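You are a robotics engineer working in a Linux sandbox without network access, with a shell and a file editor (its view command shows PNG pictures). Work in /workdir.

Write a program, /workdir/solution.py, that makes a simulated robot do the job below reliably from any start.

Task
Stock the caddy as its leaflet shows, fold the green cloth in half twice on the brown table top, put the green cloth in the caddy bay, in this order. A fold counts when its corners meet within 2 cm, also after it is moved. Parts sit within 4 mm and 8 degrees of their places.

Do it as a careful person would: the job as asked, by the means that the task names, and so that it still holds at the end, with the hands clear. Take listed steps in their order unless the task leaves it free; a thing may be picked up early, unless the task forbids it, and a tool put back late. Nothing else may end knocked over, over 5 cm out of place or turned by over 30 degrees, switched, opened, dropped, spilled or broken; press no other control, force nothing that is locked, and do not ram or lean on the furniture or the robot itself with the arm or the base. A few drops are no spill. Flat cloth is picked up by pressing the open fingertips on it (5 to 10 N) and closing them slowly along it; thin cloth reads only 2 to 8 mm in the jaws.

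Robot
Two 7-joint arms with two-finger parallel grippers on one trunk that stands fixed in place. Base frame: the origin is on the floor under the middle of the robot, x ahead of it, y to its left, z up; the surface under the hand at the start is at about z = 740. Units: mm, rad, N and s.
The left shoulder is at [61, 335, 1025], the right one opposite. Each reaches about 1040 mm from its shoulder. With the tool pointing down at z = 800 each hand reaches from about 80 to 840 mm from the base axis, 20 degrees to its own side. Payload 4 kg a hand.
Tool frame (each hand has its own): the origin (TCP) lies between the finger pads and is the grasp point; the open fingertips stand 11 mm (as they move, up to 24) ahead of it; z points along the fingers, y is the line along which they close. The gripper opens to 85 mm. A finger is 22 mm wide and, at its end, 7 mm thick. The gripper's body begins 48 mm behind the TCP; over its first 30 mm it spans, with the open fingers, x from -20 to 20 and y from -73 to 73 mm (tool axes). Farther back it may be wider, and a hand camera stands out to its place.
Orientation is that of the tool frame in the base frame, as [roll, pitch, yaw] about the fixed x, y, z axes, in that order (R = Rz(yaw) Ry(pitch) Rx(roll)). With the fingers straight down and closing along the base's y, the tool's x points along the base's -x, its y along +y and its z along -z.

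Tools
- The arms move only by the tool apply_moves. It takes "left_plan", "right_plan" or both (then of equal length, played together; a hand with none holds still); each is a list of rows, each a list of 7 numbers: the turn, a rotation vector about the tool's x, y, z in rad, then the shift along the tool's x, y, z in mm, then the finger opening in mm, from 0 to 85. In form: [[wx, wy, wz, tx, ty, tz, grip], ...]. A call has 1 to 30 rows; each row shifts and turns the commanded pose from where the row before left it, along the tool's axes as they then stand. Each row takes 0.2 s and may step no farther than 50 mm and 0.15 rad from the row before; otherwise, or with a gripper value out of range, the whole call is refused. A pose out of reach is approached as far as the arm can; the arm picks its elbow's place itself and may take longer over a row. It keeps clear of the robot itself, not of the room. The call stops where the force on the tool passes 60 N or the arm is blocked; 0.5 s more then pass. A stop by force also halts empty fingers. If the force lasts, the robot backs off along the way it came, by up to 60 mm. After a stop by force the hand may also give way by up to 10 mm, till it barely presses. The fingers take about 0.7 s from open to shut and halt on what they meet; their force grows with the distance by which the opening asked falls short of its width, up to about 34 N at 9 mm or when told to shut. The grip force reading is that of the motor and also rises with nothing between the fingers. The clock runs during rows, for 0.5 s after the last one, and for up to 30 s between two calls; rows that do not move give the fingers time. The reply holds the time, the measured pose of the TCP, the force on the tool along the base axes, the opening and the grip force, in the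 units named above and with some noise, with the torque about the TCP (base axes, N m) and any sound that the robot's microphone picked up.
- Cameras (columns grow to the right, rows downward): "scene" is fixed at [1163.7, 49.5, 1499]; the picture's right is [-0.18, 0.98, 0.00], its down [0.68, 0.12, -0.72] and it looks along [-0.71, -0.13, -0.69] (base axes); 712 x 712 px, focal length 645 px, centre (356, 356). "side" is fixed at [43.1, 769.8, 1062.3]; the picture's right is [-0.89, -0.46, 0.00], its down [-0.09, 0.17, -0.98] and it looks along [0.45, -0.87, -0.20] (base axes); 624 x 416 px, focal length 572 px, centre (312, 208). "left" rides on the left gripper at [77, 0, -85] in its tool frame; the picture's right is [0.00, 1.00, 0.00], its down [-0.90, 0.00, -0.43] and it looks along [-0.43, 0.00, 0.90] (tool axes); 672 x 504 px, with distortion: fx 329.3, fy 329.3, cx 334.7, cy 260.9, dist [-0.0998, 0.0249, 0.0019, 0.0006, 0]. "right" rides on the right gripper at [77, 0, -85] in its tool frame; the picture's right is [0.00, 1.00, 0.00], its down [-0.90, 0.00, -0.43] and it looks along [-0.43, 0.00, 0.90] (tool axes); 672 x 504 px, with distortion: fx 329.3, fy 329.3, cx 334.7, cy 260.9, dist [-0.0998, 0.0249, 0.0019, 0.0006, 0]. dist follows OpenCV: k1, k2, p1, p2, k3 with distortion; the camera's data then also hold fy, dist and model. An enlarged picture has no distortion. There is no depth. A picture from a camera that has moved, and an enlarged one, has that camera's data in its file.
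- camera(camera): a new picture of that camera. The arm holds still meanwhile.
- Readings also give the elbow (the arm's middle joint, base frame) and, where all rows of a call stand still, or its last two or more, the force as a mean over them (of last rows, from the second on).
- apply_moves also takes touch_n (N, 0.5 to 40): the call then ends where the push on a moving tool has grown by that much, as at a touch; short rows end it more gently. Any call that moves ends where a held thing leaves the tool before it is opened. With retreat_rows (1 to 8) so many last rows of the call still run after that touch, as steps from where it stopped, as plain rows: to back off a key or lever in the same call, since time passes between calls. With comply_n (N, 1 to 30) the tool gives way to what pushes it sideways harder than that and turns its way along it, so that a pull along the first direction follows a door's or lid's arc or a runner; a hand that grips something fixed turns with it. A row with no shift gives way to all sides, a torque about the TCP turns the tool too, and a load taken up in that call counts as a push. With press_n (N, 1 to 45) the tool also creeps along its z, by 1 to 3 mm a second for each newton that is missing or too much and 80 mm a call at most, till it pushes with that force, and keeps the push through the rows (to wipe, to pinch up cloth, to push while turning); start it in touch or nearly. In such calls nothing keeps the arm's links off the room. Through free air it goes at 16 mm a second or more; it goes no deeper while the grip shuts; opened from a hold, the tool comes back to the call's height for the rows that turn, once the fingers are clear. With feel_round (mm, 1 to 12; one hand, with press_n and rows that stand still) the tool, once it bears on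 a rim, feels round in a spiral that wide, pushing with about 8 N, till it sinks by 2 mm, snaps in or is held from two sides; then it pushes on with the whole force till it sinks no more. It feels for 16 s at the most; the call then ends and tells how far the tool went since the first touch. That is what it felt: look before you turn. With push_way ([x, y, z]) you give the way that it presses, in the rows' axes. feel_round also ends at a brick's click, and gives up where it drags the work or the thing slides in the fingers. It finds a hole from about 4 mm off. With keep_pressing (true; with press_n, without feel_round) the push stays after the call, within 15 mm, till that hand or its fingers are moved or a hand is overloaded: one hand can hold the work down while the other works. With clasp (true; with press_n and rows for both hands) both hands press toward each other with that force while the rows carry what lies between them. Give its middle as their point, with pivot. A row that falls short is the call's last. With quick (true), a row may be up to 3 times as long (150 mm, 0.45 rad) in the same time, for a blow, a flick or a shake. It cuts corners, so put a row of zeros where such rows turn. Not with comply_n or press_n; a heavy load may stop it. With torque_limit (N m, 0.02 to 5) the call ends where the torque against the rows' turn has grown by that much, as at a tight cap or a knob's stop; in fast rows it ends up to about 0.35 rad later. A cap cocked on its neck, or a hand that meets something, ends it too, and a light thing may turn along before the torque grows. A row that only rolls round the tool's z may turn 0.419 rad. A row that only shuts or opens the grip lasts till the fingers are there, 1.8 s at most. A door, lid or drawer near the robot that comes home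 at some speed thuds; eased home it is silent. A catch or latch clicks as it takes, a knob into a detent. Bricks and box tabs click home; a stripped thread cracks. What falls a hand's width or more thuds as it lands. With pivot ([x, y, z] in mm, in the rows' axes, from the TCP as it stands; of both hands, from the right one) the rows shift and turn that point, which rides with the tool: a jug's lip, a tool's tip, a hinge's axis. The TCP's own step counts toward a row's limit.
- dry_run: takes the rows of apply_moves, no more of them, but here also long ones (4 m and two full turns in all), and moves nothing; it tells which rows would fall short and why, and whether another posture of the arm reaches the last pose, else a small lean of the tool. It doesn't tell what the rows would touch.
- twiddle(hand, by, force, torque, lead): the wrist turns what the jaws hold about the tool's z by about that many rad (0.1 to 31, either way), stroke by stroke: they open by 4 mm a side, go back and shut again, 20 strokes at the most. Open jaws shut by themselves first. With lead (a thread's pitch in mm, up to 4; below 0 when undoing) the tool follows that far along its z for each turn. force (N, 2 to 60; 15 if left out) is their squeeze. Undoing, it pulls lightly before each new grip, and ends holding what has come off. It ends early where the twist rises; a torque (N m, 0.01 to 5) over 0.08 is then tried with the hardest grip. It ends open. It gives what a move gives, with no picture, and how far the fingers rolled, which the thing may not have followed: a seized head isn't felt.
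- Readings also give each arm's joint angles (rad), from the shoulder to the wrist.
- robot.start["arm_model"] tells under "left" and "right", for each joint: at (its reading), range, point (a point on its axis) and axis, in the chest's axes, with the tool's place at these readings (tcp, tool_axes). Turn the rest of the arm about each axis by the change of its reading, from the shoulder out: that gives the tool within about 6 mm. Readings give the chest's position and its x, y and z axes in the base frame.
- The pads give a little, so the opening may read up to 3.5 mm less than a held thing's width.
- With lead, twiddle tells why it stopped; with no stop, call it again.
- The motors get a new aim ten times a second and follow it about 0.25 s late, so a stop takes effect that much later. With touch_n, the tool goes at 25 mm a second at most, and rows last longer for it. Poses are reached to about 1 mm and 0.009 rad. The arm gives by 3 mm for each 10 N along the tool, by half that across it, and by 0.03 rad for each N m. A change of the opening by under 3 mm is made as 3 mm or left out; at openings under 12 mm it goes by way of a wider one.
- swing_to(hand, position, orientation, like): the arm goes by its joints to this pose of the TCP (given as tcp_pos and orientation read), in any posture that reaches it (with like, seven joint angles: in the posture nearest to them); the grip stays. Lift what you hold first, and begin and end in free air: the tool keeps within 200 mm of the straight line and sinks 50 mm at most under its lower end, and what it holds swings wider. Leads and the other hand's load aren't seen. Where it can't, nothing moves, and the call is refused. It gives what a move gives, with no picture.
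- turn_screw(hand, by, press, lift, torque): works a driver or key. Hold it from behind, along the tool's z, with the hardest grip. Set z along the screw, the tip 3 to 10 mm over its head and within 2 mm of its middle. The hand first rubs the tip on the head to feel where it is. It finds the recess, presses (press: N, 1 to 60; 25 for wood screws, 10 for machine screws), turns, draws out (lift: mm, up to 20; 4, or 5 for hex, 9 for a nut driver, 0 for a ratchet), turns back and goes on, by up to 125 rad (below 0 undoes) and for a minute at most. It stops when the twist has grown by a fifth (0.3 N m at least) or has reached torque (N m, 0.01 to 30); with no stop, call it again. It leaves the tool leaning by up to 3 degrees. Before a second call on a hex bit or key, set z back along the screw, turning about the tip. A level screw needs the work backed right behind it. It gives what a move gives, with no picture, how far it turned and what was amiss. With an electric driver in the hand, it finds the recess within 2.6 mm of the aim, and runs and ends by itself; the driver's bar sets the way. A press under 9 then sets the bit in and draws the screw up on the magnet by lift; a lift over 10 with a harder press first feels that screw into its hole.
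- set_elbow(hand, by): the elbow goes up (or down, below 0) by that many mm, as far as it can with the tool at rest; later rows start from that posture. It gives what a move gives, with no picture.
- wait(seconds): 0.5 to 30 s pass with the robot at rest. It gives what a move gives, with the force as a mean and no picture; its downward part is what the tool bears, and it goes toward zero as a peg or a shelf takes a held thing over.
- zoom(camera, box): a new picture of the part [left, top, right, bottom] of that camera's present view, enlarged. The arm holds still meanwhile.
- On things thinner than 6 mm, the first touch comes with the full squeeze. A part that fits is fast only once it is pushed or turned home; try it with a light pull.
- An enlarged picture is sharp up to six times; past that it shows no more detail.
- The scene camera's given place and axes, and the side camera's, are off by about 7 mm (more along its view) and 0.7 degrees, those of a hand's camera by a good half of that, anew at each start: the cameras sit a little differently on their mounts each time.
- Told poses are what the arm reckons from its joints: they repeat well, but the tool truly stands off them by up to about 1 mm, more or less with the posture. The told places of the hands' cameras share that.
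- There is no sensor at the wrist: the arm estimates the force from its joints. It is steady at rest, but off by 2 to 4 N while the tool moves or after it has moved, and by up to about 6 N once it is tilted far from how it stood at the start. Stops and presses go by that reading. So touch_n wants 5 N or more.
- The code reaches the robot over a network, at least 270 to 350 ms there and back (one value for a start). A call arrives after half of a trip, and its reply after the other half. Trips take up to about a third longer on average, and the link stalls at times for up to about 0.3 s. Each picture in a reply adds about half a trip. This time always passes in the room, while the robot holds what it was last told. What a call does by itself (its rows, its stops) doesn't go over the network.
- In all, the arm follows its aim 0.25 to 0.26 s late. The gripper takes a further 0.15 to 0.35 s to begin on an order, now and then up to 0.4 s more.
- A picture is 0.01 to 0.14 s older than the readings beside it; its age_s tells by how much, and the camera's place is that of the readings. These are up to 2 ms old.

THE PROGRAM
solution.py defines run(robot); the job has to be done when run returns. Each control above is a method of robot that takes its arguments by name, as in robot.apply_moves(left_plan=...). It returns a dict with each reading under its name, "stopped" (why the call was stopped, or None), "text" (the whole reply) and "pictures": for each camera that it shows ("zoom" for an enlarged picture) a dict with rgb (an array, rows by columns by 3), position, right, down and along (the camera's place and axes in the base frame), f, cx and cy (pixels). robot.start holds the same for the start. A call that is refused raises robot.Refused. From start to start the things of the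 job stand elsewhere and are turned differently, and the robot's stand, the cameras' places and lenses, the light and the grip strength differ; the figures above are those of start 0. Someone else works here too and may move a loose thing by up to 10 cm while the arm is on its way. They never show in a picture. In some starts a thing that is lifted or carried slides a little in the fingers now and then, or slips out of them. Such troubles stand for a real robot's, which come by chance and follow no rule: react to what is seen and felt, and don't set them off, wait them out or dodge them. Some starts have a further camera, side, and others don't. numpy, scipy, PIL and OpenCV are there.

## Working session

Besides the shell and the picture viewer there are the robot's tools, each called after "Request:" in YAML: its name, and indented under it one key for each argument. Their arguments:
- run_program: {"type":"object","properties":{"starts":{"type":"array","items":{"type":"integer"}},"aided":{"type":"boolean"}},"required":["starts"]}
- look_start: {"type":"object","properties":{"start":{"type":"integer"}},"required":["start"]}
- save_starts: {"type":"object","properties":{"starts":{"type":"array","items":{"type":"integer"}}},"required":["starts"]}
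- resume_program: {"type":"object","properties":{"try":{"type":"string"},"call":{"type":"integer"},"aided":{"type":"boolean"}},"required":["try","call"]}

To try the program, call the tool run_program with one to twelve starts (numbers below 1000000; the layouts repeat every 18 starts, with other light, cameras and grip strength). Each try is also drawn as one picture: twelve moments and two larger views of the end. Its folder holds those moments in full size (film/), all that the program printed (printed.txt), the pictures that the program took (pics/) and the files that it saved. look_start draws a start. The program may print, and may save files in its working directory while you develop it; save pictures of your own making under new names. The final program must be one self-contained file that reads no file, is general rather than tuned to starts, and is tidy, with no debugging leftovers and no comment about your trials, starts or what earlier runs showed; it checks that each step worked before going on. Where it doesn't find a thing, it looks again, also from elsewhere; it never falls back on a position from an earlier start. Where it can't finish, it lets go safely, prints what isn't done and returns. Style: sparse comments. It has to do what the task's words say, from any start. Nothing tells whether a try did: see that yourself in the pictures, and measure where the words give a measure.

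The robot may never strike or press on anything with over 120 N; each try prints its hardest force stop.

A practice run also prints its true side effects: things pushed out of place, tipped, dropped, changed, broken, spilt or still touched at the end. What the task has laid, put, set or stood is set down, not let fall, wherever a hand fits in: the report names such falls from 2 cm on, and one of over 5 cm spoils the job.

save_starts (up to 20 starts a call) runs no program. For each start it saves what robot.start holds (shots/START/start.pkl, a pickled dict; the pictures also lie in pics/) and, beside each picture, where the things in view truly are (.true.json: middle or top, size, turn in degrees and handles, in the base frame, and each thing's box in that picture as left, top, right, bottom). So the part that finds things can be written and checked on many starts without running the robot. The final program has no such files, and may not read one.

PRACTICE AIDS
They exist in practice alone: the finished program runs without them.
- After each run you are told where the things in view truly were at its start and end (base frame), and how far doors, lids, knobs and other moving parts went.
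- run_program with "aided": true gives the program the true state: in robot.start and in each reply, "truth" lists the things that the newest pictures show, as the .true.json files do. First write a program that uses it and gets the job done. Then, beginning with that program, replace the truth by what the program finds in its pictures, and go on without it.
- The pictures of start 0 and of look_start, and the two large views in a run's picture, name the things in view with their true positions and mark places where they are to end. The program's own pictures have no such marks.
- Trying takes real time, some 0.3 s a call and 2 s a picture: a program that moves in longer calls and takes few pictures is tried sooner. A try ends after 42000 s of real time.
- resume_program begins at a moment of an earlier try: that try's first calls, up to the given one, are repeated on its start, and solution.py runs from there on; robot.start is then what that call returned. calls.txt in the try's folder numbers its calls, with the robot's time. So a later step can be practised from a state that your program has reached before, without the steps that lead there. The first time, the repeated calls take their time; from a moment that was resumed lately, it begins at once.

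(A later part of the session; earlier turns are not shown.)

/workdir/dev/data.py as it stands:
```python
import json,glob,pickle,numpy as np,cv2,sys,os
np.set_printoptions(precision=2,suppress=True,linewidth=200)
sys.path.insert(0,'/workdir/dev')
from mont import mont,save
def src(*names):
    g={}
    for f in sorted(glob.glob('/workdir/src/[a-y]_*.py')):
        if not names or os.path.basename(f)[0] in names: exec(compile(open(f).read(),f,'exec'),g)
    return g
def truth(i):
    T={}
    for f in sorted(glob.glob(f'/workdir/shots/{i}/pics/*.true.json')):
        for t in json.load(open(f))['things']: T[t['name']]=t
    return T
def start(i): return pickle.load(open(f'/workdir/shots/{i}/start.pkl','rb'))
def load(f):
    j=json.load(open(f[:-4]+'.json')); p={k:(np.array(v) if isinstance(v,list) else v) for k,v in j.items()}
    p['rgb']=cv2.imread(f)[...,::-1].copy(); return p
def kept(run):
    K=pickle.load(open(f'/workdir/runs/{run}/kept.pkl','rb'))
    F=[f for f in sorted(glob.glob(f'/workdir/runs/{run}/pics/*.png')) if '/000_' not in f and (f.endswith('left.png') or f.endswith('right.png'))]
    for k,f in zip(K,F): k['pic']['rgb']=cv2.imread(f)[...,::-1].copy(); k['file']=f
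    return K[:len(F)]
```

```bash
cd /workdir && cat src/d_sheet.py src/e_arm.py dev/shim.py
```

```text
# ---------------------------------------------------------------- the cloth

CLOTH = np.array([305.0, 365.0])


def disc(radius):
    return cv2.getStructuringElement(cv2.MORPH_ELLIPSE, (2 * radius + 1,) * 2)


def largest(mask):
    """The mask's largest patch, without holes."""
    contours = cv2.findContours(mask.astype(np.uint8), cv2.RETR_EXTERNAL, cv2.CHAIN_APPROX_NONE)[0]
    patch = np.zeros(mask.shape, np.uint8)
    return cv2.drawContours(patch, [max(contours, key=cv2.contourArea)], -1, 1, -1) if contours else patch


def spot_cloth(views):
    """The middle of the green that the pictures show on the table, or None."""
    cells = grid((280, -600), (1000, 750), 4, TABLE)
    green = sum(v.sample(cells, v.tone('green')) * v.shows(cells) for v in views) > 0.5
    patch = cells[largest(cv2.morphologyEx(green.astype(np.uint8), cv2.MORPH_CLOSE, disc(2))) > 0]
    return patch.mean(0) if len(patch) > 300 else None


class Sheet:
    """The cloth's outline in one picture, laid on the height z: a point for each square millimetre."""

    def __init__(self, view, around, z=TABLE + 1.5):
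        cells = grid(around - 380, around + 380, 1, z)
        shown = view.shows(cells)
        green = (view.sample(cells, view.tone('green')) > 0.5) & shown
        green = largest(cv2.morphologyEx(cv2.morphologyEx(green.astype(np.uint8), cv2.MORPH_CLOSE, disc(5)),
                                         cv2.MORPH_OPEN, disc(2)))
        if green.sum() < 3000:
            raise Mishap('the cloth is not in view')
        # A pale stripe may run along the edge; it is less red than the table.
        red, near = view.sample(cells, view.hues[0]), cv2.dilate(green, disc(6)) > 0
        table = np.percentile(red[(cv2.dilate(green, disc(14)) > 0) & ~near & shown], 70)
        pale = (red < table - 0.17) & (view.sample(cells, view.hues[1]) < 0.05) & near & shown
        self.view, self.cells, self.mask = view, cells, largest(pale | (green > 0))
        self.points = cells[self.mask > 0]
        self.centre, self.area = self.points.mean(0), len(self.points)

    def edge(self, origin, way):
        """Where the line from the origin along `way` leaves the cloth."""
        offsets = self.points - origin
        along = (offsets @ way)[abs(offsets @ np.cross(Z, way)) < 8]
        if len(along) < 200:
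            raise Mishap('the cloth lies oddly')
        return origin + way * (np.sort(along)[-48:].mean() + 1.5)

    def unmoved(self, view, near, radius):
        """Whether a later picture shows the outline still in its place round that point."""
        close = (np.linalg.norm((self.cells - near)[..., :2], axis=-1) < radius) & view.shows(self.cells)
        green = view.sample(self.cells, view.tone('green'))
        inner, outer = (change(self.mask, disc(8)) != change(self.mask, disc(20)) for change in (cv2.erode, cv2.dilate))
        note('  unmoved', (inner & close).sum(), green[inner & close].mean(), green[outer & close].mean())  #dev
        return green[inner & close].sum() > 0.8 * (inner & close).sum() > 400 and green[outer & close].mean() < 0.1

    def turn(self):
        """The direction of the sides that run most nearly away from the robot."""
        return wrap(np.radians(cv2.minAreaRect(self.points[:, :2].astype(np.float32))[2]), np.pi / 2)

    def corners(self, turn):
        """Near right, far right, far left and near left; NaN for one that is hidden."""
        found = []
        for way in (heading(turn + np.pi / 4 * k) for k in (-3, -1, 1, 3)):
            corner = self.points[np.argpartition(self.points @ way, -100)[-100:]].mean(0) + 6 * way
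            found.append(corner if self.view.shows(corner + 9 * ring(8)).all() else np.full(3, np.nan))
        return np.array(found)


def sound_corners(corners):
    """The flat cloth's corners, with one that is hidden or rucked up rebuilt from the rest. None if they don't fit."""
    sides = np.roll(corners, -1, 0) - corners
    misfit = np.nan_to_num(abs(np.linalg.norm(sides, axis=1) - np.tile(CLOTH, 2)), nan=99)
    if np.all(misfit < 9):
        return corners
    loose = [k for k in range(4) if misfit[k - 3] < 9 and misfit[k - 2] < 9]
    if not loose:
        return None
    k, corners = min(loose, key=lambda k: abs(sides[k - 3] @ sides[k - 2])), corners.copy()
    corners[k] = corners[k - 1] + corners[k - 3] - corners[k - 2]
    return corners


def calibrate_on_cloth(sheets, mount):
    """Sets the camera's `mount` so that its pictures of the flat cloth agree. Gives the corners, or None."""
    turn = sheets[0].turn()
    rays = [s.view.local(s.corners(turn)) for s in sheets]

    def lifted(x):
        seen = np.array([s.view.lift(r, TABLE + 1.5, x) for s, r in zip(sheets, rays)])
        return seen, np.nansum(seen, 0) / np.where(np.isfinite(seen).any(0), np.isfinite(seen).sum(0), np.nan)

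    def misses(x):
        seen, corners = lifted(x)
        sides = np.linalg.norm(corners - np.roll(corners, -1, 0), axis=1) - np.tile(CLOTH, 2)
        return np.nan_to_num(np.r_[(seen - corners)[..., :2].ravel(), sides, x / MOUNT_SPREAD * 0.7])

    x = least_squares(misses, mount, loss='soft_l1', x_scale=MOUNT_SPREAD).x
    fit = least_squares(misses, x, loss='cauchy', x_scale=MOUNT_SPREAD)
    seen, corners = lifted(fit.x)
    if (np.linalg.norm(seen - corners, axis=-1) < 3).sum() < 8:
        return None
    mount[:] = fit.x
    return sound_corners(corners)


def front_edge(views, cloth):
    """The table's edge between the cloth and the robot, a line that all views show: a point on it, and its normal."""
    best = (0, None, None)
    for turn in np.arange(-0.12, 0.121, 0.006):
        cells = at(cloth, 0) + grid((-380, -200), (-100, 200), 1, TABLE)[:, ::5] @ rotation(turn * Z).T
        scores = []
        for view in views:
            shades, shown = view.sample(cells, view.shades), view.shows(cells)
            brown = (view.sample(cells, view.hues[0]) > 0.08)[4:] & shown[4:] & shown[:-4]
            change = np.minimum(np.linalg.norm(shades[4:] - shades[:-4], axis=-1), 20)
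            scores.append((change * brown).mean(1))
        score = np.prod(scores, 0)
        k = np.argmax(score)
        if score[k] > best[0]:
            near = slice(max(k - 4, 0), k + 5)
            best = (score[k], np.average(cells[2:-2, 40][near], 0, score[near]), heading(turn))
    note('  edge', round(best[0] ** (1 / 3), 1), best[1], best[2] * 57)  #dev
    return best[1:] if best[0] > 5 ** len(views) else None

# ---------------------------------------------------------------- the arms

DOWN = np.diag([-1.0, 1.0, -1.0])
LEVEL = np.zeros(3)
CRUISE = 895.0


def attitude(yaw, lean=LEVEL):
    """Tool axes: fingers down, turned by yaw, then tipped so that the hand's body leans along `lean` (rad)."""
    return rotation(np.cross(Z, lean)) @ rotation(yaw * Z) @ DOWN


def yaw_and_lean(axes):
    flat = at(-axes[:, 2], 0)
    lean = flat / max(np.linalg.norm(flat), 1e-9) * np.arctan2(np.linalg.norm(flat), -axes[2, 2])
    return angle_of((rotation(-np.cross(Z, lean)) @ axes @ DOWN)[:, 0]), lean


class Arm:
    """One arm. A pose is [x, y, z, yaw, lean (3), grip]; waypoints are dicts that change some of it."""
    WRIST, REACH = 310.0, 716.0

    def __init__(self, rig, name):
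        self.rig, self.name = rig, name
        self.model = rig.robot.start['arm_model'][name]
        self.chest = np.array(rig.reading['chest position'], float)
        self.shoulder = self.joints(self.model['at'])[2][1] + self.chest
        self.home = np.array([380, np.sign(self.shoulder[1]) * 480, 1020])
        self.mount, self.grip = np.zeros(6), 85.0

    def read(self, key):
        return np.array(self.rig.reading[f'{self.name}_{key}'], float)

    @property
    def position(self):
        return self.read('tcp_pos')

    @property
    def axes(self):
        return Rotation.from_euler('xyz', self.read('orientation')).as_matrix()

    @property
    def width(self):
        return float(self.read('grip_width'))

    def to_wrist(self, position, lean=LEVEL):
        return position - self.WRIST * attitude(0, lean)[:, 2] - self.shoulder

    def roll(self, position, yaw, lean=LEVEL):
        """The yaw counted from the arm's own plane. The last joint cannot pass 0."""
        return (yaw - angle_of(self.to_wrist(position, lean))) % (2 * np.pi)

    def reaches(self, position, yaw, lean=LEVEL):
        return (np.linalg.norm(self.to_wrist(position, lean)) < self.REACH
                and 0.5 < self.roll(position, yaw, lean) < 2 * np.pi - 0.5)

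    def pulled_in(self, position, lean=LEVEL):
        """The nearest place at this height that is well within reach."""
        wrist = self.to_wrist(position, lean)
        room = np.sqrt((self.REACH - 10) ** 2 - wrist[2] ** 2)
        return position - unit(at(wrist, 0)) * max(0, np.hypot(*wrist[:2]) - room)

    def pose(self):
        yaw, lean = yaw_and_lean(self.axes)
        return self.changed(np.r_[self.position, yaw, lean, self.grip], dict(yaw=yaw))

    def changed(self, pose, waypoint):
        """A `yaw` is reached the way round that the last joint allows, `axes` the shortest way."""
        yaw, lean, grip = waypoint.get('yaw', pose[3]), waypoint.get('lean', pose[4:7]), waypoint.get('grip', pose[7])
        if 'axes' in waypoint:
            yaw, lean = yaw_and_lean(waypoint['axes'])
        position = np.array(waypoint.get('to', pose[:3]), float) + waypoint.get('by', 0)
        if 'tip' in waypoint:
            position = waypoint['tip'] - attitude(yaw, lean)[:, 2] * tip_reach(grip)
        position[2] = waypoint.get('z', position[2])
        if 'yaw' in waypoint:
            return np.r_[position, angle_of(self.to_wrist(position, lean)) + self.roll(position, yaw, lean), lean, grip]
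        return np.r_[position, pose[3] + wrap(yaw - pose[3]), lean, grip]

    def go(self, *waypoints, **options):
        return self.rig.go({self: waypoints}, **options)

    def joints(self, angles):
        """Tool place and axes, and the joints' points and axes, from the chest."""
        turn, shift, points, axes = np.eye(3), np.zeros(3), [], []
        for point, axis, change in zip(self.model['point'], self.model['axis'], np.subtract(angles, self.model['at'])):
            point, axis = np.array(point), unit(np.array(axis))
            points.append(turn @ point + shift)
            axes.append(turn @ axis)
            step = rotation(axis * change)
            shift, turn = turn @ (point - step @ point) + shift, turn @ step
        return (turn @ self.model['tcp'] + shift, turn @ np.array(self.model['tool_axes']).T,
                np.array(points), np.array(axes))

    def swing(self, position):
        """Goes there with the elbow straight up, the posture that `roll` and `reaches` reckon with."""
        goal = attitude(np.pi + np.sign(self.read('joint angles')[6]) * np.pi / 2)
        angles = np.array([np.sign(self.model['axis'][0][2]) * angle_of(self.to_wrist(position)), 0.7, 0, 1.4, 0, 1, 0])
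        for _ in range(80):
            tcp, tool, points, axes = self.joints(angles)
            miss = np.r_[(position - self.chest - tcp) / 300, Rotation.from_matrix(goal @ tool.T).as_rotvec()]
            jacobian = np.r_[np.cross(axes, tcp - points).T / 300, axes.T] * [1, 1, 0, 1, 1, 1, 1]
            step = jacobian.T @ np.linalg.solve(jacobian @ jacobian.T + 1e-3 * np.eye(6), miss)
            angles += step / max(1, abs(step).max() / 0.4)
        self.rig.call('swing_to', hand=self.name, position=position.tolist(), like=wrap(angles).tolist(),
                      orientation=Rotation.from_matrix(goal).as_euler('xyz').tolist())

    def look(self):
        picture = self.rig.robot.camera(camera=self.name)['pictures'][self.name]
        keep(self, picture)  #dev
        return View(picture, self.mount, self.width)

    def vantage(self, target, yaw, height):
        """Where the TCP goes for the camera to see the target from that high, clear of the fingers."""
        return self.pulled_in(at(target, TABLE + height - 85) + heading(yaw) * (77 - 0.2 * height))

    def fly(self, position, yaw, lean=LEVEL, **more):
        """Goes there over everything that stands on the table."""
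        here, height = self.pose(), max(position[2], CRUISE)
        self.go(dict(to=self.pulled_in(at(here, max(here[2], CRUISE)), here[4:7])),
                dict(to=self.pulled_in(at(position, height), lean), yaw=yaw, lean=lean, **more), dict(to=position))

    def look_at(self, target, yaw, height):
        position = self.vantage(target, yaw, height)
        roll = self.roll(position, yaw)
        self.fly(position, yaw + np.clip(roll, 0.55, 2 * np.pi - 0.55) - roll)
        return self.look()

    def park(self):
        self.fly(self.home, np.pi, grip=85)

    def withdraw(self):
        """Lowers what the hand still holds until it is borne, lets go, backs off and parks."""
        if self.width > self.grip + 1.2 and self.position[2] > 800:
            self.go(dict(z=TABLE + 30), touch_n=8, step=10)
        if self.position[2] < CRUISE:
            lean = self.pose()[4:7]
            self.go(dict(grip=min(self.width + 25, 85)))
            self.go(dict(by=-40 * self.axes[:, 2], lean=0.8 * lean), dict(by=60 * Z, lean=0.6 * lean), step=20)
        if np.linalg.norm(self.position - self.home) > 20:
            self.park()


class Rig:
    def __init__(self, robot):
        self.robot, self.reading = robot, robot.start
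        self.left, self.right = Arm(self, 'left'), Arm(self, 'right')

    def start_views(self):
        mounts = {arm.name: arm.mount for arm in (self.left, self.right)}
        return [View(picture, mounts.get(name), 85 if name in mounts else None)
                for name, picture in self.robot.start['pictures'].items()]

    def fixed_views(self):
        """New pictures of the cameras that stand in the room."""
        return [View(self.robot.camera(camera=name)['pictures'][name])
                for name in self.robot.start['pictures'] if name not in HANDS]

    def withdraw(self):
        self.left.withdraw()
        self.right.withdraw()

    def call(self, control, **arguments):
        try:
            self.reading = getattr(self.robot, control)(**arguments)
        except self.robot.Refused as refusal:
            raise Failed(f'{control} was refused: {refusal}') from None
        if self.reading['stopped']: note('STOP', self.reading['stopped'])  #dev
        return self.reading['stopped']

    def play(self, plans, **options):
        for arm, rows in plans.items():
            arm.grip = rows[-1][6]
        return self.call('apply_moves', **{f'{arm.name}_plan': np.array(rows, float).tolist()
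                                           for arm, rows in plans.items()}, **options)

    def go(self, paths, step=45, turn=0.14, rest=0, **options):
        """Moves the arms together through their waypoints. With touch_n, tells whether a touch ended it."""
        poses = {arm: [arm.pose()] for arm in paths}
        for waypoints in zip(*paths.values()):
            legs = {arm: (poses[arm][-1], arm.changed(poses[arm][-1], w)) for arm, w in zip(paths, waypoints)}
            count = int(max(max(np.linalg.norm((b - a)[:3]) / step, np.linalg.norm((b - a)[3:7]) / turn)
                            for a, b in legs.values())) + 1
            for arm, (a, b) in legs.items():
                poses[arm] += [np.r_[p[:7], b[7]] for p in np.linspace(a, b, count + 1)[1:]]
        rows = {}
        for arm, path in poses.items():
            path += path[-1:] * rest
            frames = [attitude(p[3], p[4:7]) for p in path]
            rows[arm] = [[*Rotation.from_matrix(f.T @ g).as_rotvec(), *f.T @ (q - p)[:3], q[7]]
                         for p, q, f, g in zip(path, path[1:], frames, frames[1:])]
        for first in range(0, len(path) - 1, 30):
            stopped = self.play({arm: rows[arm][first:first + 30] for arm in rows}, **options)
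            if stopped and 'touch_n' in options:
                return True
            if stopped:
                raise Mishap(f'a move was stopped: {stopped}')
            for arm, path in poses.items():
                goal = path[min(first + 30, len(path) - 1)]
                turned = Rotation.from_matrix(arm.axes.T @ attitude(goal[3], goal[4:7])).magnitude()
                if np.linalg.norm(arm.position - goal[:3]) > 15 or turned > 0.1:
                    note('SHORT', goal, self.reading['text'])  #dev
                    raise Mishap(f'the {arm.name} hand fell short of a pose')
        return False


# ---- dev shim
import builtins, time, pickle
np.set_printoptions(precision=1, suppress=True, linewidth=200)
LOG = open('log.txt', 'w'); T0 = time.time(); KEPT = []; _TR = {}
def note(*a): builtins.print(*a, file=LOG, flush=True)
def TRUTH(rig):
    for t in rig.reading.get('truth') or []: _TR[t['name']] = t
    return _TR
def keep(arm, picture):
    KEPT.append(dict(hand=arm.name, pic={k: v for k, v in picture.items() if k != 'rgb'}, mount=arm.mount.copy(), width=arm.width,
                     pos=arm.position, axes=arm.axes, time=arm.rig.reading['time_s'], truth={k: v for k, v in TRUTH(arm.rig).items() if 'mailer' not in k}))
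    pickle.dump(KEPT, open('kept.pkl', 'wb'))
def told(rig, part, foot, tag):
    t = TRUTH(rig).get(part.name)
    if t: note('  ', tag, part.name[:6], 'pic', len(KEPT) - 1, 'err', None if foot is None else foot + part.axis * part.height / 2 - t['centre'], 'tilt', t.get('tilt'), 't', rig.reading['time_s'])
LAY={0: [440, 133, 1047], 1: [513, 178, 1006], 2: [452, 84, 1089], 3: [518, 167, 1016], 4: [451, 91, 1085], 5: [507, 197, 997], 6: [376, 18, 991], 7: [498, 218, 982], 8: [450, 91, 1073], 9: [456, 56, 983], 10: [453, 77, 1071], 11: [376, -6, 1084], 12: [534, 100, 1018], 13: [375, 29, 1032], 14: [512, 181, 1012], 15: [432, 159, 1090], 16: [453, 82, 1039], 17: [376, 10, 1022]}
def layout(robot):
    p=np.array(robot.start['left_tcp_pos']); return min(LAY,key=lambda k:np.linalg.norm(p-LAY[k]))
def true_corners(rig): return np.array(TRUTH(rig)['green cloth']['own_corners'])
def gaps(rig, tag):
    if 'green cloth' not in TRUTH(rig): return note(tag, 't', rig.reading['time_s'])
    C = true_corners(rig); t = TRUTH(rig)['green cloth']
    note(tag, C.astype(int).tolist(), np.array([np.linalg.norm(C[i]-C[j]) for i, j in [(0,1),(3,2),(0,3),(1,2),(0,2),(1,3)]]).round().astype(int), t['top_z'], t['lies_open'], 't', rig.reading['time_s'], 'wall', round(time.time()-T0))
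def peek(rig, P, half=170, cam='scene'):
    pic = rig.robot.start['pictures'].get(cam)
    if pic is None: return
    v = View(pic); u = v.project(P); k = half * v.focal[0] / v.local(P)[2]; H, W = pic['rgb'].shape[:2]
    box = [int(max(0, u[0]-k)), int(max(0, u[1]-k)), int(min(W, u[0]+k)), int(min(H, u[1]+k))]
    if box[2] - box[0] > 20 and box[3] - box[1] > 20: rig.robot.zoom(camera=cam, box=box)
CAD = {0:(570,-308),1:(617,-214),2:(559,-338),3:(586,-272),4:(513,-364),5:(610,-221),6:(521,-358),7:(538,-224),8:(556,-333),9:(604,-321),10:(553,-318),11:(550,-361),12:(587,-319),13:(600,-366),14:(668,-265),15:(571,-253),16:(568,-298),17:(545,-367)}
def layout(rig): return min(CAD, key=lambda k: dist(CAD[k], TRUTH(rig)['blue caddy']['centre']))
def AIDED(rig): return 'green cloth' in TRUTH(rig)
```

```bash
cd /workdir && cat src/f_stock.py; cat dev/lg.py dev/t37.py
```

```text
# ---------------------------------------------------------------- stocking

def hand_points(grip):
    """Points on the outside of the fingers, the gripper and its camera, in the tool frame."""
    tip, half = tip_reach(grip), grip / 2
    points = [(x * wide, y * side, z) for x in (-1, 0, 1) for y in (-1, 1) for wide, side, z in (
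        (11, half, tip), (11, half + 8, tip), (11, half + 11, tip - 18), (12, half + 16, tip - 35), (16, half + 27, tip - 48),
        (20, 63 + grip / 8, -52), (20, 63 + grip / 8, -80), (20, 30, -48))]
    points += [(*p[:2], z) for p in 45 * ring(12) for z in (-80, -120)]
    points += [(x, y, -72) for x in (45, 65, 95) for y in (-46, -23, 0, 23, 46)]
    return np.array(points, float)


def clearance(points, posts):
    """Least distance of the points from upright cylinders (place, radius, top)."""
    return min([np.maximum(np.hypot(*(points[:, :2] - place[:2]).T) - radius, points[:, 2] - top).min()
                for place, radius, top in posts] + [99.0])


def upright_tilt(axis):
    """How far the hand leans, away from its camera, when a part with this axis in the tool frame is upright."""
    return np.arctan2(axis[0], -axis[2])


def resting_tilt(axis):
    """The tilt at which the hand sets such a part down: upright if it can lean that far, else lying."""
    if abs(axis[1]) > 0.7:
        return 0.0
    tilt = upright_tilt(axis)
    return tilt if abs(tilt) < 0.7 else wrap(tilt + np.pi / 2, np.pi)


class Stocking:
    """Finds the caddy and the parts and seats them, with the right hand. `held` is (foot, axis) in the tool frame."""
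    LEEWAY = 18  # Room under a carried part: enough if it slides in the fingers, little to fall if it slips out.

    def __init__(self, rig):
        self.rig, self.arm, self.parts = rig, rig.right, leaflet_parts()
        self.caddy, self.held, self.span, self.misses = None, None, 0, 0

    def views_round(self, place):
        turns = (-1, 0, 1) if self.arm.pose()[3] < np.pi else (1, 0, -1)
        return [self.arm.look_at(place - 35 * k * Y, np.pi + k * np.pi / 2, 400) for k in turns]

    def survey(self):
        """Finds the caddy and the parts beside it, and sets the hand camera's mount by the caddy."""
        arm, views = self.arm, self.rig.start_views()
        self.rig.left.swing(self.rig.left.home)
        older = [view for view in views if view.mount is arm.mount]
        guess = spot_caddy(older) or spot_caddy(views)
        arm.swing(arm.vantage(guess.centre if guess else arm.position, np.pi, 400))
        for attempt in range(4):
            views = self.views_round((guess.centre if guess else at((560, -300 + 150 * attempt), 0)) + 95 * Y)
            guess = spot_caddy(views)
            self.caddy = guess and fit_caddy(guess, views + older, (14, 8, 4, 3), arm.mount)
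            if self.caddy:
                self.spot_parts(views)
                return
            arm.mount[:], older = 0, []
            guess = guess or spot_caddy(self.rig.fixed_views())
        raise Failed('the caddy was not found')

    def refit(self, views, guess=None):
        """Sharpens the caddy's place; tells whether the pictures show it where it was, or where guessed."""
        covers = [part.body(part.foot, part.axis, 3) for part in self.parts if part.foot is not None]
        caddy = fit_caddy(guess or self.caddy, views, (14, 8, 4, 3) if guess else (5, 3, 2), covers=covers)
        note('  caddy', caddy and caddy.point(-127, 0, 0) - self.caddy.point(-127, 0, 0))  #dev
        if caddy:
            self.caddy = caddy
            for part in self.parts:
                part.foot = caddy.point(*part.seat) if part.seated else part.foot
        return caddy is not None

    def find_caddy(self):
        for offset in (0, 150 * Y, -150 * Y):
            views = self.views_round(self.caddy.centre + offset)
            if self.refit(views, spot_caddy(views)):
                return
        raise Failed('the caddy was not found again')

    def spot_parts(self, views):
        """Notes where the pictures show the parts that are still loose; gives those."""
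        poses = {part: spot_part(views, part, self.caddy.floor) for part in self.parts if not part.seated}
        for part, pose in poses.items():
            part.foot, part.axis = pose or (part.foot, part.axis)
            told(self.rig, part, pose and pose[0], f'spot {pose and pose[1]}')  #dev
        return [part for part, pose in poses.items() if pose]

    def find(self, part):
        """Looks for the part where it was last seen, and then over the rest of the table."""
        places = [self.caddy.centre + offset for offset in (150 * Y, 0, 330 * Y, -200 * Y)]
        for place in places if part.foot is None else [part.foot, *places]:
            views = self.views_round(place)
            if not (self.refit(views) or self.refit(views, spot_caddy(views))):
                self.find_caddy()
            if part in self.spot_parts(views):
                return
        raise Failed(f'the {part.name} was not found')

    def posts(self, but):
        """What stands on the table and on the caddy."""
        posts = [(self.caddy.point(*Caddy.PEG, 0), 8, Caddy.PEG_TOP)]
        for part in self.parts:
            if part is not but and part.foot is not None:
                top = part.body(part.foot, part.axis)[:, 2].max()
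                posts += [(part.foot + k * part.height * part.axis, part.radius, top) for k in (0, 0.5, 1)]
        return posts

    def room(self, part, position, yaw, lean, grip):
        """How much room the hand has in this pose."""
        points = position + hand_points(grip) @ attitude(yaw, lean).T
        own = self.caddy.own(points)
        outside = (abs(own[:, :2]) - Caddy.HALF).max(1)
        inside = np.min([own[:, 0] - Caddy.BAY[0], Caddy.BAY[1] - own[:, 0], Caddy.BAY[2] - abs(own[:, 1])], 0)
        above = 2 * (own[:, 2] - np.where(own[:, 0] < Caddy.BAY[0] - 8, Caddy.BLOCK, Caddy.RIM))
        # The leaflet may stand right behind a far part, leaning back.
        behind = max(part.body(part.foot, part.axis, 8)[:, 0].max(), self.caddy.centre[0] + Caddy.HALF[0] + 20)
        return min(clearance(points, self.posts(part)), np.max([outside, inside, above], 0).min(),
                   (behind + 0.4 * (points[:, 2] - TABLE) - points[:, 0]).min())

    def grasps(self, part):
        """Ways to take the part: the TCP's place, the yaw, the tilt and the span between the jaws."""
        across = 2 * part.radius
        if part.standing:
            for yaw, tilt in product(np.arange(24) * np.pi / 12, np.arange(-4, 5) * 0.15):
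                yield part.foot + Z * (part.hold + tip_reach(across) * np.cos(tilt) + 11 * abs(tilt)), yaw, tilt, across
            return
        ways = list(product(range(0, 4, 1 if part.axis[2] < 0.25 else 2), np.arange(-2, 3) * 0.25, (0, -1, 1)))
        # To stand a lying part up the hand leans far over its top, and there is room for that only toward the right.
        for quarter, tilt, shift in ways + [(0, 0.95, 0)] * bool(part.axis[1] < -0.8):
            yaw, span = angle_of(part.axis) + quarter * np.pi / 2, part.height if quarter % 2 else across
            along = attitude(yaw, tilt * heading(yaw))[:, 2]
            tip = part.foot + part.axis * part.height / 2 + 8 * along + shift * (4 if quarter % 2 else 9) * heading(yaw)
            tip[2] = max(tip[2], part.body(part.foot, part.axis)[:, 2].min() + 5 + 11 * np.sin(abs(tilt)))
            yield tip - tip_reach(span) * along, yaw, tilt, span

    def best_grasp(self, part):
        """The one with most room, or None. The hand leans only as far as the reach asks, or to stand the part up."""
        options = []
        for position, yaw, tilt, span in self.grasps(part):
            lean = tilt * heading(yaw)
            axis = part.axis @ attitude(yaw, lean)
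            if self.arm.reaches(position + 60 * Z, yaw, lean) and -0.65 < resting_tilt(axis) < 0.9:
                room = self.room(part, position, yaw, lean, min(span + 18, 85))
                stands = -axis[2] > 0.78 and room > 4
                turn = abs(self.arm.roll(position, yaw, lean) - np.pi)
                merit = min(room, 20) + 40 * stands - 25 * abs(tilt) - 12 * (span == part.height) - turn
                options += [(merit, position, yaw, tilt, span)] * bool(room > 3)
        note('  grasp merit', options and round(max(o[0] for o in options)))  #dev
        return max(options, key=lambda o: o[0])[1:] if options else None

    def nudge(self, part):
        """Draws the part away from the caddy's walls with the shut fingertips on top of it."""
        arm, caddy, middle = self.arm, self.caddy, part.foot + 0.45 * part.height * part.axis
        own, top = caddy.own(middle)[:2], middle[2] + (0.55 * part.height if part.standing else part.radius)
        high = part.body(part.foot, part.axis)[:, 2].max() + 25 - top
        out = own - np.clip(own, np.negative(Caddy.HALF), Caddy.HALF)
        way = unit(caddy.axes[:, :2] @ out if out.any() else at(caddy.bay - middle, 0))
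        goal = at(middle, top + tip_reach(0))
        yaws = [yaw for yaw in angle_of(way) + np.arange(4) * np.pi / 2 if arm.reaches(goal + 65 * Z, yaw)]
        if not yaws:
            raise Failed(f'the {part.name} is out of reach')
        yaw = max(yaws, key=lambda a: min(self.room(part, goal, a, LEVEL, 0), 6) + 9 * abs(heading(a) @ way))
        arm.fly(goal + high * Z, yaw, grip=0)
        arm.go(dict(to=goal - 8 * Z), touch_n=6, step=3)
        note('nudge', arm.position - goal, arm.read('contact_force'), way)  #dev
        arm.go(dict(by=22 * way), dict(by=40 * Z), step=5)

    def seat_yaw(self, part):
        """The yaw with most room at the part's seat."""
        options = []
        for yaw in self.caddy.pose[2] + np.arange(0, 2 * np.pi, np.pi / 8):
            lean = upright_tilt(self.held[1]) * heading(yaw)
            position = self.caddy.point(*part.seat) - attitude(yaw, lean) @ self.held[0]
            if self.arm.reaches(position + 80 * Z, yaw, lean):
                room = self.room(part, position, yaw, lean, 2 * part.radius + 14)
                inward = -heading(yaw) @ unit(self.caddy.centre - at(position, 0))
                options.append((min(room, 18) + 3 * inward - abs(self.arm.roll(position, yaw, lean) - np.pi), yaw))
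        if not options:
            raise Mishap(f'the seat of the {part.name} is out of reach')
        return max(options)[1]

    def measure(self, view, part, reaches):
        """Sharpens the part's place; tells whether the picture shows it there."""
        mark = part.foot + part.mark_middle * part.axis

        def placing(x):
            axis = rotation(x[2] * Z) @ part.axis
            return mark + at(x, 0) - part.mark_middle * axis, axis

        # A mark that is about as long as it is wide tells nothing of the direction.
        swing = 0.01 if abs(part.mark[2] - part.mark[1] - 2 * part.mark[0]) > 20 else 1e-4
        foot, axis, agree = fit_part(view, part, placing, np.array([2, 2, swing]) * reaches[0], reaches)
        told(self.rig, part, foot, f'measure {agree:.2f} {evidence(view, part, foot, axis):.2f}')  #dev
        if agree > 0.3:
            part.foot, part.axis = foot, axis
        return agree > 0.3 and evidence(view, part, foot, axis) > 0.3

    def pick(self, part, position, yaw, tilt, span):
        arm, self.span = self.arm, span
        lean, middle = tilt * heading(yaw), part.height / 2
        offset = position - part.foot - middle * part.axis
        above = Z * (part.body(part.foot, part.axis)[:, 2].max() + 18 + tip_reach(self.span) - position[2])
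        arm.fly(arm.pulled_in(at(position, CRUISE), lean), yaw, lean, grip=min(self.span + 18, 85))
        for reaches in ((9, 5, 2.5), (4, 2.5, 1.5)):
            if not self.measure(arm.look(), part, reaches):
                raise Mishap(f'the {part.name} is not where it was')
            position = part.foot + middle * part.axis + offset
            arm.go(dict(to=position + above))
        if arm.go(dict(to=position + above - 10 * Z), dict(to=position), touch_n=12):
            raise Mishap(f'the hand met something on its way to the {part.name}')
        arm.go(dict(grip=self.span - 7), rest=2)
        note('grip', part.name, arm.width, arm.read('finger_force'), 'tilt', round(tilt, 2), 'yaw', round(yaw, 2))  #dev
        if not self.holding():
            raise Mishap(f'the {part.name} is not in the jaws')
        view = arm.look()
        self.measure(view, part, (3, 2, 1.5))
        self.note_held(view, part)

    def holding(self):
        return -4.5 < self.arm.width - self.span < 4

    def note_held(self, view, part):
        self.held = (part.foot - self.arm.position) @ self.arm.axes, part.axis @ self.arm.axes
        part.in_camera = view.local(part.foot), part.axis @ view.pose()[1]

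    def in_hand(self, view, part):
        """Notes how the part now sits in the jaws: as before, unless the picture clearly shows that it slid."""
        if not self.holding():
            raise Mishap(f'the {part.name} slipped')
        (eye, axes), grasp, across = view.pose(), self.arm.position, self.arm.axes[:, 1]
        foot, axis = eye + axes @ part.in_camera[0], axes @ part.in_camera[1]

        def fit(sunk, tipped):
            def placing(x):
                turn = rotation((tipped + x[2]) * across)
                return grasp + turn @ (foot - grasp) - (sunk + x[0]) * Z + x[1] * np.cross(across, Z), turn @ axis
            return fit_part(view, part, placing, np.array([4, 3, 0.05]), (3, 2, 1.5))

        now = fit(0, 0)
        for tips in ([0], np.arange(-3, 4) * 0.1):
            if now[2] < 0.7:
                best = max((fit(sunk, tipped) for sunk in range(0, 21, 3) for tipped in tips),
                           key=lambda f: f[2] - np.linalg.norm(f[0] - foot) / 200)
                now = best if best[2] > now[2] + 0.15 else now
        note('  in hand', (now[0] - foot) @ self.arm.axes, 57 * (now[1] - axis), round(now[2], 2), self.arm.width)  #dev
        part.foot, part.axis = now[:2] if now[2] > 0.7 and np.linalg.norm(now[0] - foot) > 2 else (foot, axis)
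        told(self.rig, part, part.foot, 'held')  #dev
        self.note_held(view, part)

    def ground(self, part, points):
        """The least height at which to pass each of these places."""
        over_caddy = (abs(self.caddy.own(points)[..., :2]) < np.add(Caddy.HALF, 12)).all(-1)
        heights = np.where(over_caddy, Caddy.RIM + self.LEEWAY, TABLE + 9)
        for place, radius, top in self.posts(part):
            near = np.linalg.norm((points - place)[..., :2], axis=-1) < radius + 11
            heights = np.maximum(heights, (top + self.LEEWAY) * near)
        return heights

    def carry(self, part, foot, yaw, tilt):
        """Takes the held part's foot to that place by the lowest way: straight, or round by the bay."""
        arm, lean = self.arm, tilt * heading(yaw)
        start = arm.pose()
        end = arm.changed(start, dict(to=foot - attitude(yaw, lean) @ self.held[0], yaw=yaw, lean=lean))
        core = np.linspace(self.held[0], self.held[0] + part.height * self.held[1], 5)
        points, shares = np.r_[hand_points(self.span), part.body(*self.held), core], np.linspace(0, 1, 41)[:, None]

        def route(bow, turned):
            poses = start + (end - start) * np.where(np.arange(8) < 3, shares, np.minimum(shares / turned, 1))
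            poses[:, :3] += bow * np.sin(np.pi * shares ** 1.5) * self.caddy.axes[:, 0]
            way = np.array([at(p, 0) + points @ attitude(p[3], p[4:7]).T for p in poses])
            poses[:, 2] = maximum_filter1d((self.ground(part, way) - way[..., 2]).max(1), 9)
            return poses[::4]

        def cost(poses):
            legs = np.diff(poses, axis=0)
            rows = np.maximum(np.linalg.norm(legs[:, :3], axis=1) / 35, np.linalg.norm(legs[:, 3:7], axis=1) / 0.14)
            reached = all(arm.reaches(p[:3], p[3], p[4:7]) for p in poses[1:-1])
            return not reached, rows @ (poses[1:, 2] - TABLE - np.linalg.norm(self.held[0]) + 10) ** 2

        poses = min((route(*way) for way in product((0, 40, 80, 120, 160), (0.5, 1))), key=cost)
        note('  route', *(poses[:, 2] - TABLE - np.linalg.norm(self.held[0])).astype(int))  #dev
        arm.go(*[dict(to=p[:3], yaw=p[3], lean=p[4:7]) for p in (*poses, end)], step=35)

    def line_up(self, part):
        """Brings the part over its seat, until a picture shows both as they were thought to be."""
        confirmed = False
        for _ in range(5):
            held, above = self.held, self.caddy.point(*part.seat[:2], max(part.entry, Caddy.RIM) + self.LEEWAY)
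            self.carry(part, above, self.seat_yaw(part), upright_tilt(held[1]))
            view = self.arm.look()
            self.in_hand(view, part)
            if not (self.refit([view]) or confirmed):
                self.find_caddy()
                confirmed = dist(self.caddy.point(*part.seat), above) < 2
            elif np.linalg.norm(self.held[0] - held[0]) < 4 and abs(upright_tilt(self.held[1]) - upright_tilt(held[1])) < 0.07:
                return
        raise Mishap(f'the {part.name} could not be lined up with its seat')

    def insert(self, part):
        arm, seat = self.arm, self.caddy.point(*part.seat)
        goal, depth = seat - arm.axes @ self.held[0], part.entry - seat[2]
        arm.go(dict(to=goal + Z * (depth + 5)))
        touched = arm.go(dict(to=goal + Z * (depth + 3)), dict(to=goal), touch_n=8, step=4)
        note('  down', touched, arm.position - goal, arm.read('contact_force'))  #dev
        if touched and arm.position[2] - goal[2] > 5:
            self.rig.play({arm: [[0] * 6 + [arm.grip]] * 3}, press_n=10, feel_round=3, push_way=(-Z @ arm.axes).tolist())
            note('  felt', arm.position - goal)  #dev
        return arm.position[2] - goal[2] < min(depth - 4, 12)

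    def release(self, part):
        part.foot, part.axis = self.arm.position + self.arm.axes @ self.held[0], self.arm.axes @ self.held[1]
        self.held = None
        self.arm.go(dict(grip=min(self.span + 12, 85)))
        self.arm.go(dict(by=Z * (part.height - part.hold + 25)))

    def set_in_bay(self, part):
        """Sets the held part down in the bay: upright if it can be, else lying with its top toward the right."""
        middle, tilt = self.caddy.bay, resting_tilt(self.held[1])
        axes = {yaw: attitude(yaw, tilt * heading(yaw)) @ self.held[1] for yaw in np.pi * np.array([1.5, 1.25, 1, 0.75, 0.5])}
        yaw = min(axes, key=lambda a: (not self.arm.reaches(middle + 90 * Z, a, tilt * heading(a)), round(2 * axes[a][1])))
        foot = middle - at(part.height / 2 * axes[yaw], part.body(np.zeros(3), axes[yaw])[:, 2].min())
        self.carry(part, foot + 40 * Z, yaw, tilt)
        self.arm.go(dict(by=-20 * Z))
        self.arm.go(dict(by=-24 * Z), touch_n=7, step=4)
        self.release(part)

    def sits(self, view, part):
        self.refit([view])
        seat = self.caddy.point(*part.seat)
        foot, _, agree = fit_part(view, part, lambda x: (seat + x, Z), np.array([4, 4, 0.7]), (3, 2, 1.5))
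        told(self.rig, part, foot, f'sits {agree:.2f} {foot - seat}')  #dev
        return agree > 0.4 and dist(foot, seat) < 4 and -9 < foot[2] - seat[2] < 6

    def advance(self, part):
        """One round with the part: stands it up if it has fallen over, else seats it. Tells whether it then sits."""
        if dist(part.foot, self.caddy.point(*part.seat)) < 10:
            if self.sits(self.arm.look_at(part.foot, self.caddy.pose[2] + np.pi, 240), part):
                return True
        grasp = self.best_grasp(part)
        self.misses += 1
        if grasp is None or self.misses % 3 == 0:
            self.nudge(part)
            return False
        self.pick(part, *grasp)
        self.misses = 0
        if not part.standing:
            self.set_in_bay(part)
            return False
        for _ in range(3):
            self.line_up(part)
            if self.insert(part):
                self.release(part)
                return self.sits(self.arm.look(), part)
        raise Mishap(f'the {part.name} does not go into its seat')

    def let_go(self, part):
        """Frees the hand after a mishap; a part that it still holds is set down first."""
        if self.held is not None and self.holding():
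            self.set_in_bay(part)
        self.held = None
        self.arm.go(dict(grip=min(self.span + 18, 85)))

    def stock(self, part):
        for attempt in range(14):
            try:
                if attempt or part.foot is None:
                    self.let_go(part)
                    self.find(part)
                if self.advance(part):
                    part.seated, part.foot, part.axis = True, self.caddy.point(*part.seat), Z
                    return
            except Mishap as mishap:
                note('MISHAP', mishap)  #dev
                self.arm.look(); self.rig.fixed_views()  #dev
                continue
        self.let_go(part)
        raise Failed(f'the {part.name} could not be seated')

import sys,glob,re,ast,numpy as np
# compact log view: corner 0 absolute, the others relative to it when close; max gap
tags=sys.argv[2].split(',') if len(sys.argv)>2 else None
for r in sorted(glob.glob(f'runs/{sys.argv[1]}*'),key=lambda s:int(s.split('start')[1])):
    if len(sys.argv)>3 and r.split('start')[1] not in sys.argv[3].split(','): continue
    L=open(r+'/log.txt').read().splitlines()
    print('==',r.split('start')[1],*[l[4:] for l in L if l.startswith('VAR')],'w:',*[l.split(' w ')[1].split()[0] for l in L if l.startswith('pinch ')])
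    for l in L:
        m=re.match(r'(\w+) (\[\[.*\]\]) \[(.*?)\] (\S+) (\S+)',l)
        if m and (not tags or m[1] in tags):
            C=np.array(ast.literal_eval(m[2])); G=list(map(int,m[3].split()))
            if m[1]=='fold1': print('  fold1',*(C[1]-C[0])[:2],'/',*(C[2]-C[3])[:2]); continue
            z=C[:,2].min(); C[:,2]-=z; C[:,:2]-=np.median(C[:,:2],0).astype(int)
            print('  ',m[1],' '.join(','.join(map(str,c if c[2]>6 else c[:2])) for c in C),'|',max(G),max(round(np.linalg.norm((a-b)[:2])) for a in C for b in C))
        elif l.startswith('ERR'): print('  ',l[:70])
import sys,re,ast; sys.path.insert(0,'dev')
from data import *
g=src(); g['note']=lambda *a:None; globals().update(g)
ims=[]
for r in sorted(glob.glob('runs/02[123]_*'),key=lambda s:(int(s.split('start')[1])%18,s)):
    L=open(r+'/log.txt').read().splitlines()
    P=[l for l in L if l.startswith('pinch ')][:2]; F=[l for l in L if l.startswith('fold1 ')]
    if not F: continue
    C1=np.array(ast.literal_eval(re.match(r'\w+ (\[\[.*\]\])',F[0])[1]))
    K=pickle.load(open(r+'/kept.pkl','rb')); i=[j for j,k in enumerate(K) if k['hand']=='left'][0]
    C=np.array(K[i]['truth']['green cloth']['own_corners']); 
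    if abs(np.linalg.norm(C[1]-C[0])-305)>5: C[1]=C[0]+C[2]-C[3]
    ac=unit(at(C[2:].mean(0)-C[:2].mean(0),0)); inw=np.cross(ac,Z); M=C.mean(0)
    pos=[np.array(re.search(r'\[(.*?)\]',l)[1].split(),float) for l in P]
    t=[k['time'] for k in K]
    print(int(r.split('start')[1])%18,r[5:8],'R',(C1[1]-C1[0]),'L',(C1[2]-C1[3])[:2],'pinch R',np.round([(pos[1]-M)@inw,(pos[1]-M)@ac],1),'L',np.round([(pos[0]-M)@inw,(pos[0]-M)@ac],1))
    if r[5:] in ('023_start189','023_start192','023_start183'):
        k=kept(r[5:])[i]; v=View(k['pic'],K[i+3]['mount'],85)
        a,b=np.meshgrid(np.arange(190,-190,-0.7),np.arange(220,-220,-0.7),indexing='ij')
        im=v.sample(at(M,741.5)+a[...,None]*inw+b[...,None]*ac).astype(np.uint8).copy()
        px=lambda p:(int((220-(p-M)@ac)/0.7),int((190-(p-M)@inw)/0.7))
        cv2.line(im,px(M+200*ac),px(M-200*ac),(255,255,0),1)
        for p in pos: cv2.line(im,px(p+22*inw),px(p-22*inw),(255,0,0),2)
        for c in C: cv2.circle(im,px(c),3,(255,0,0),1)
        ims.append(im)
save('dev/a.png',mont(ims,3))
```

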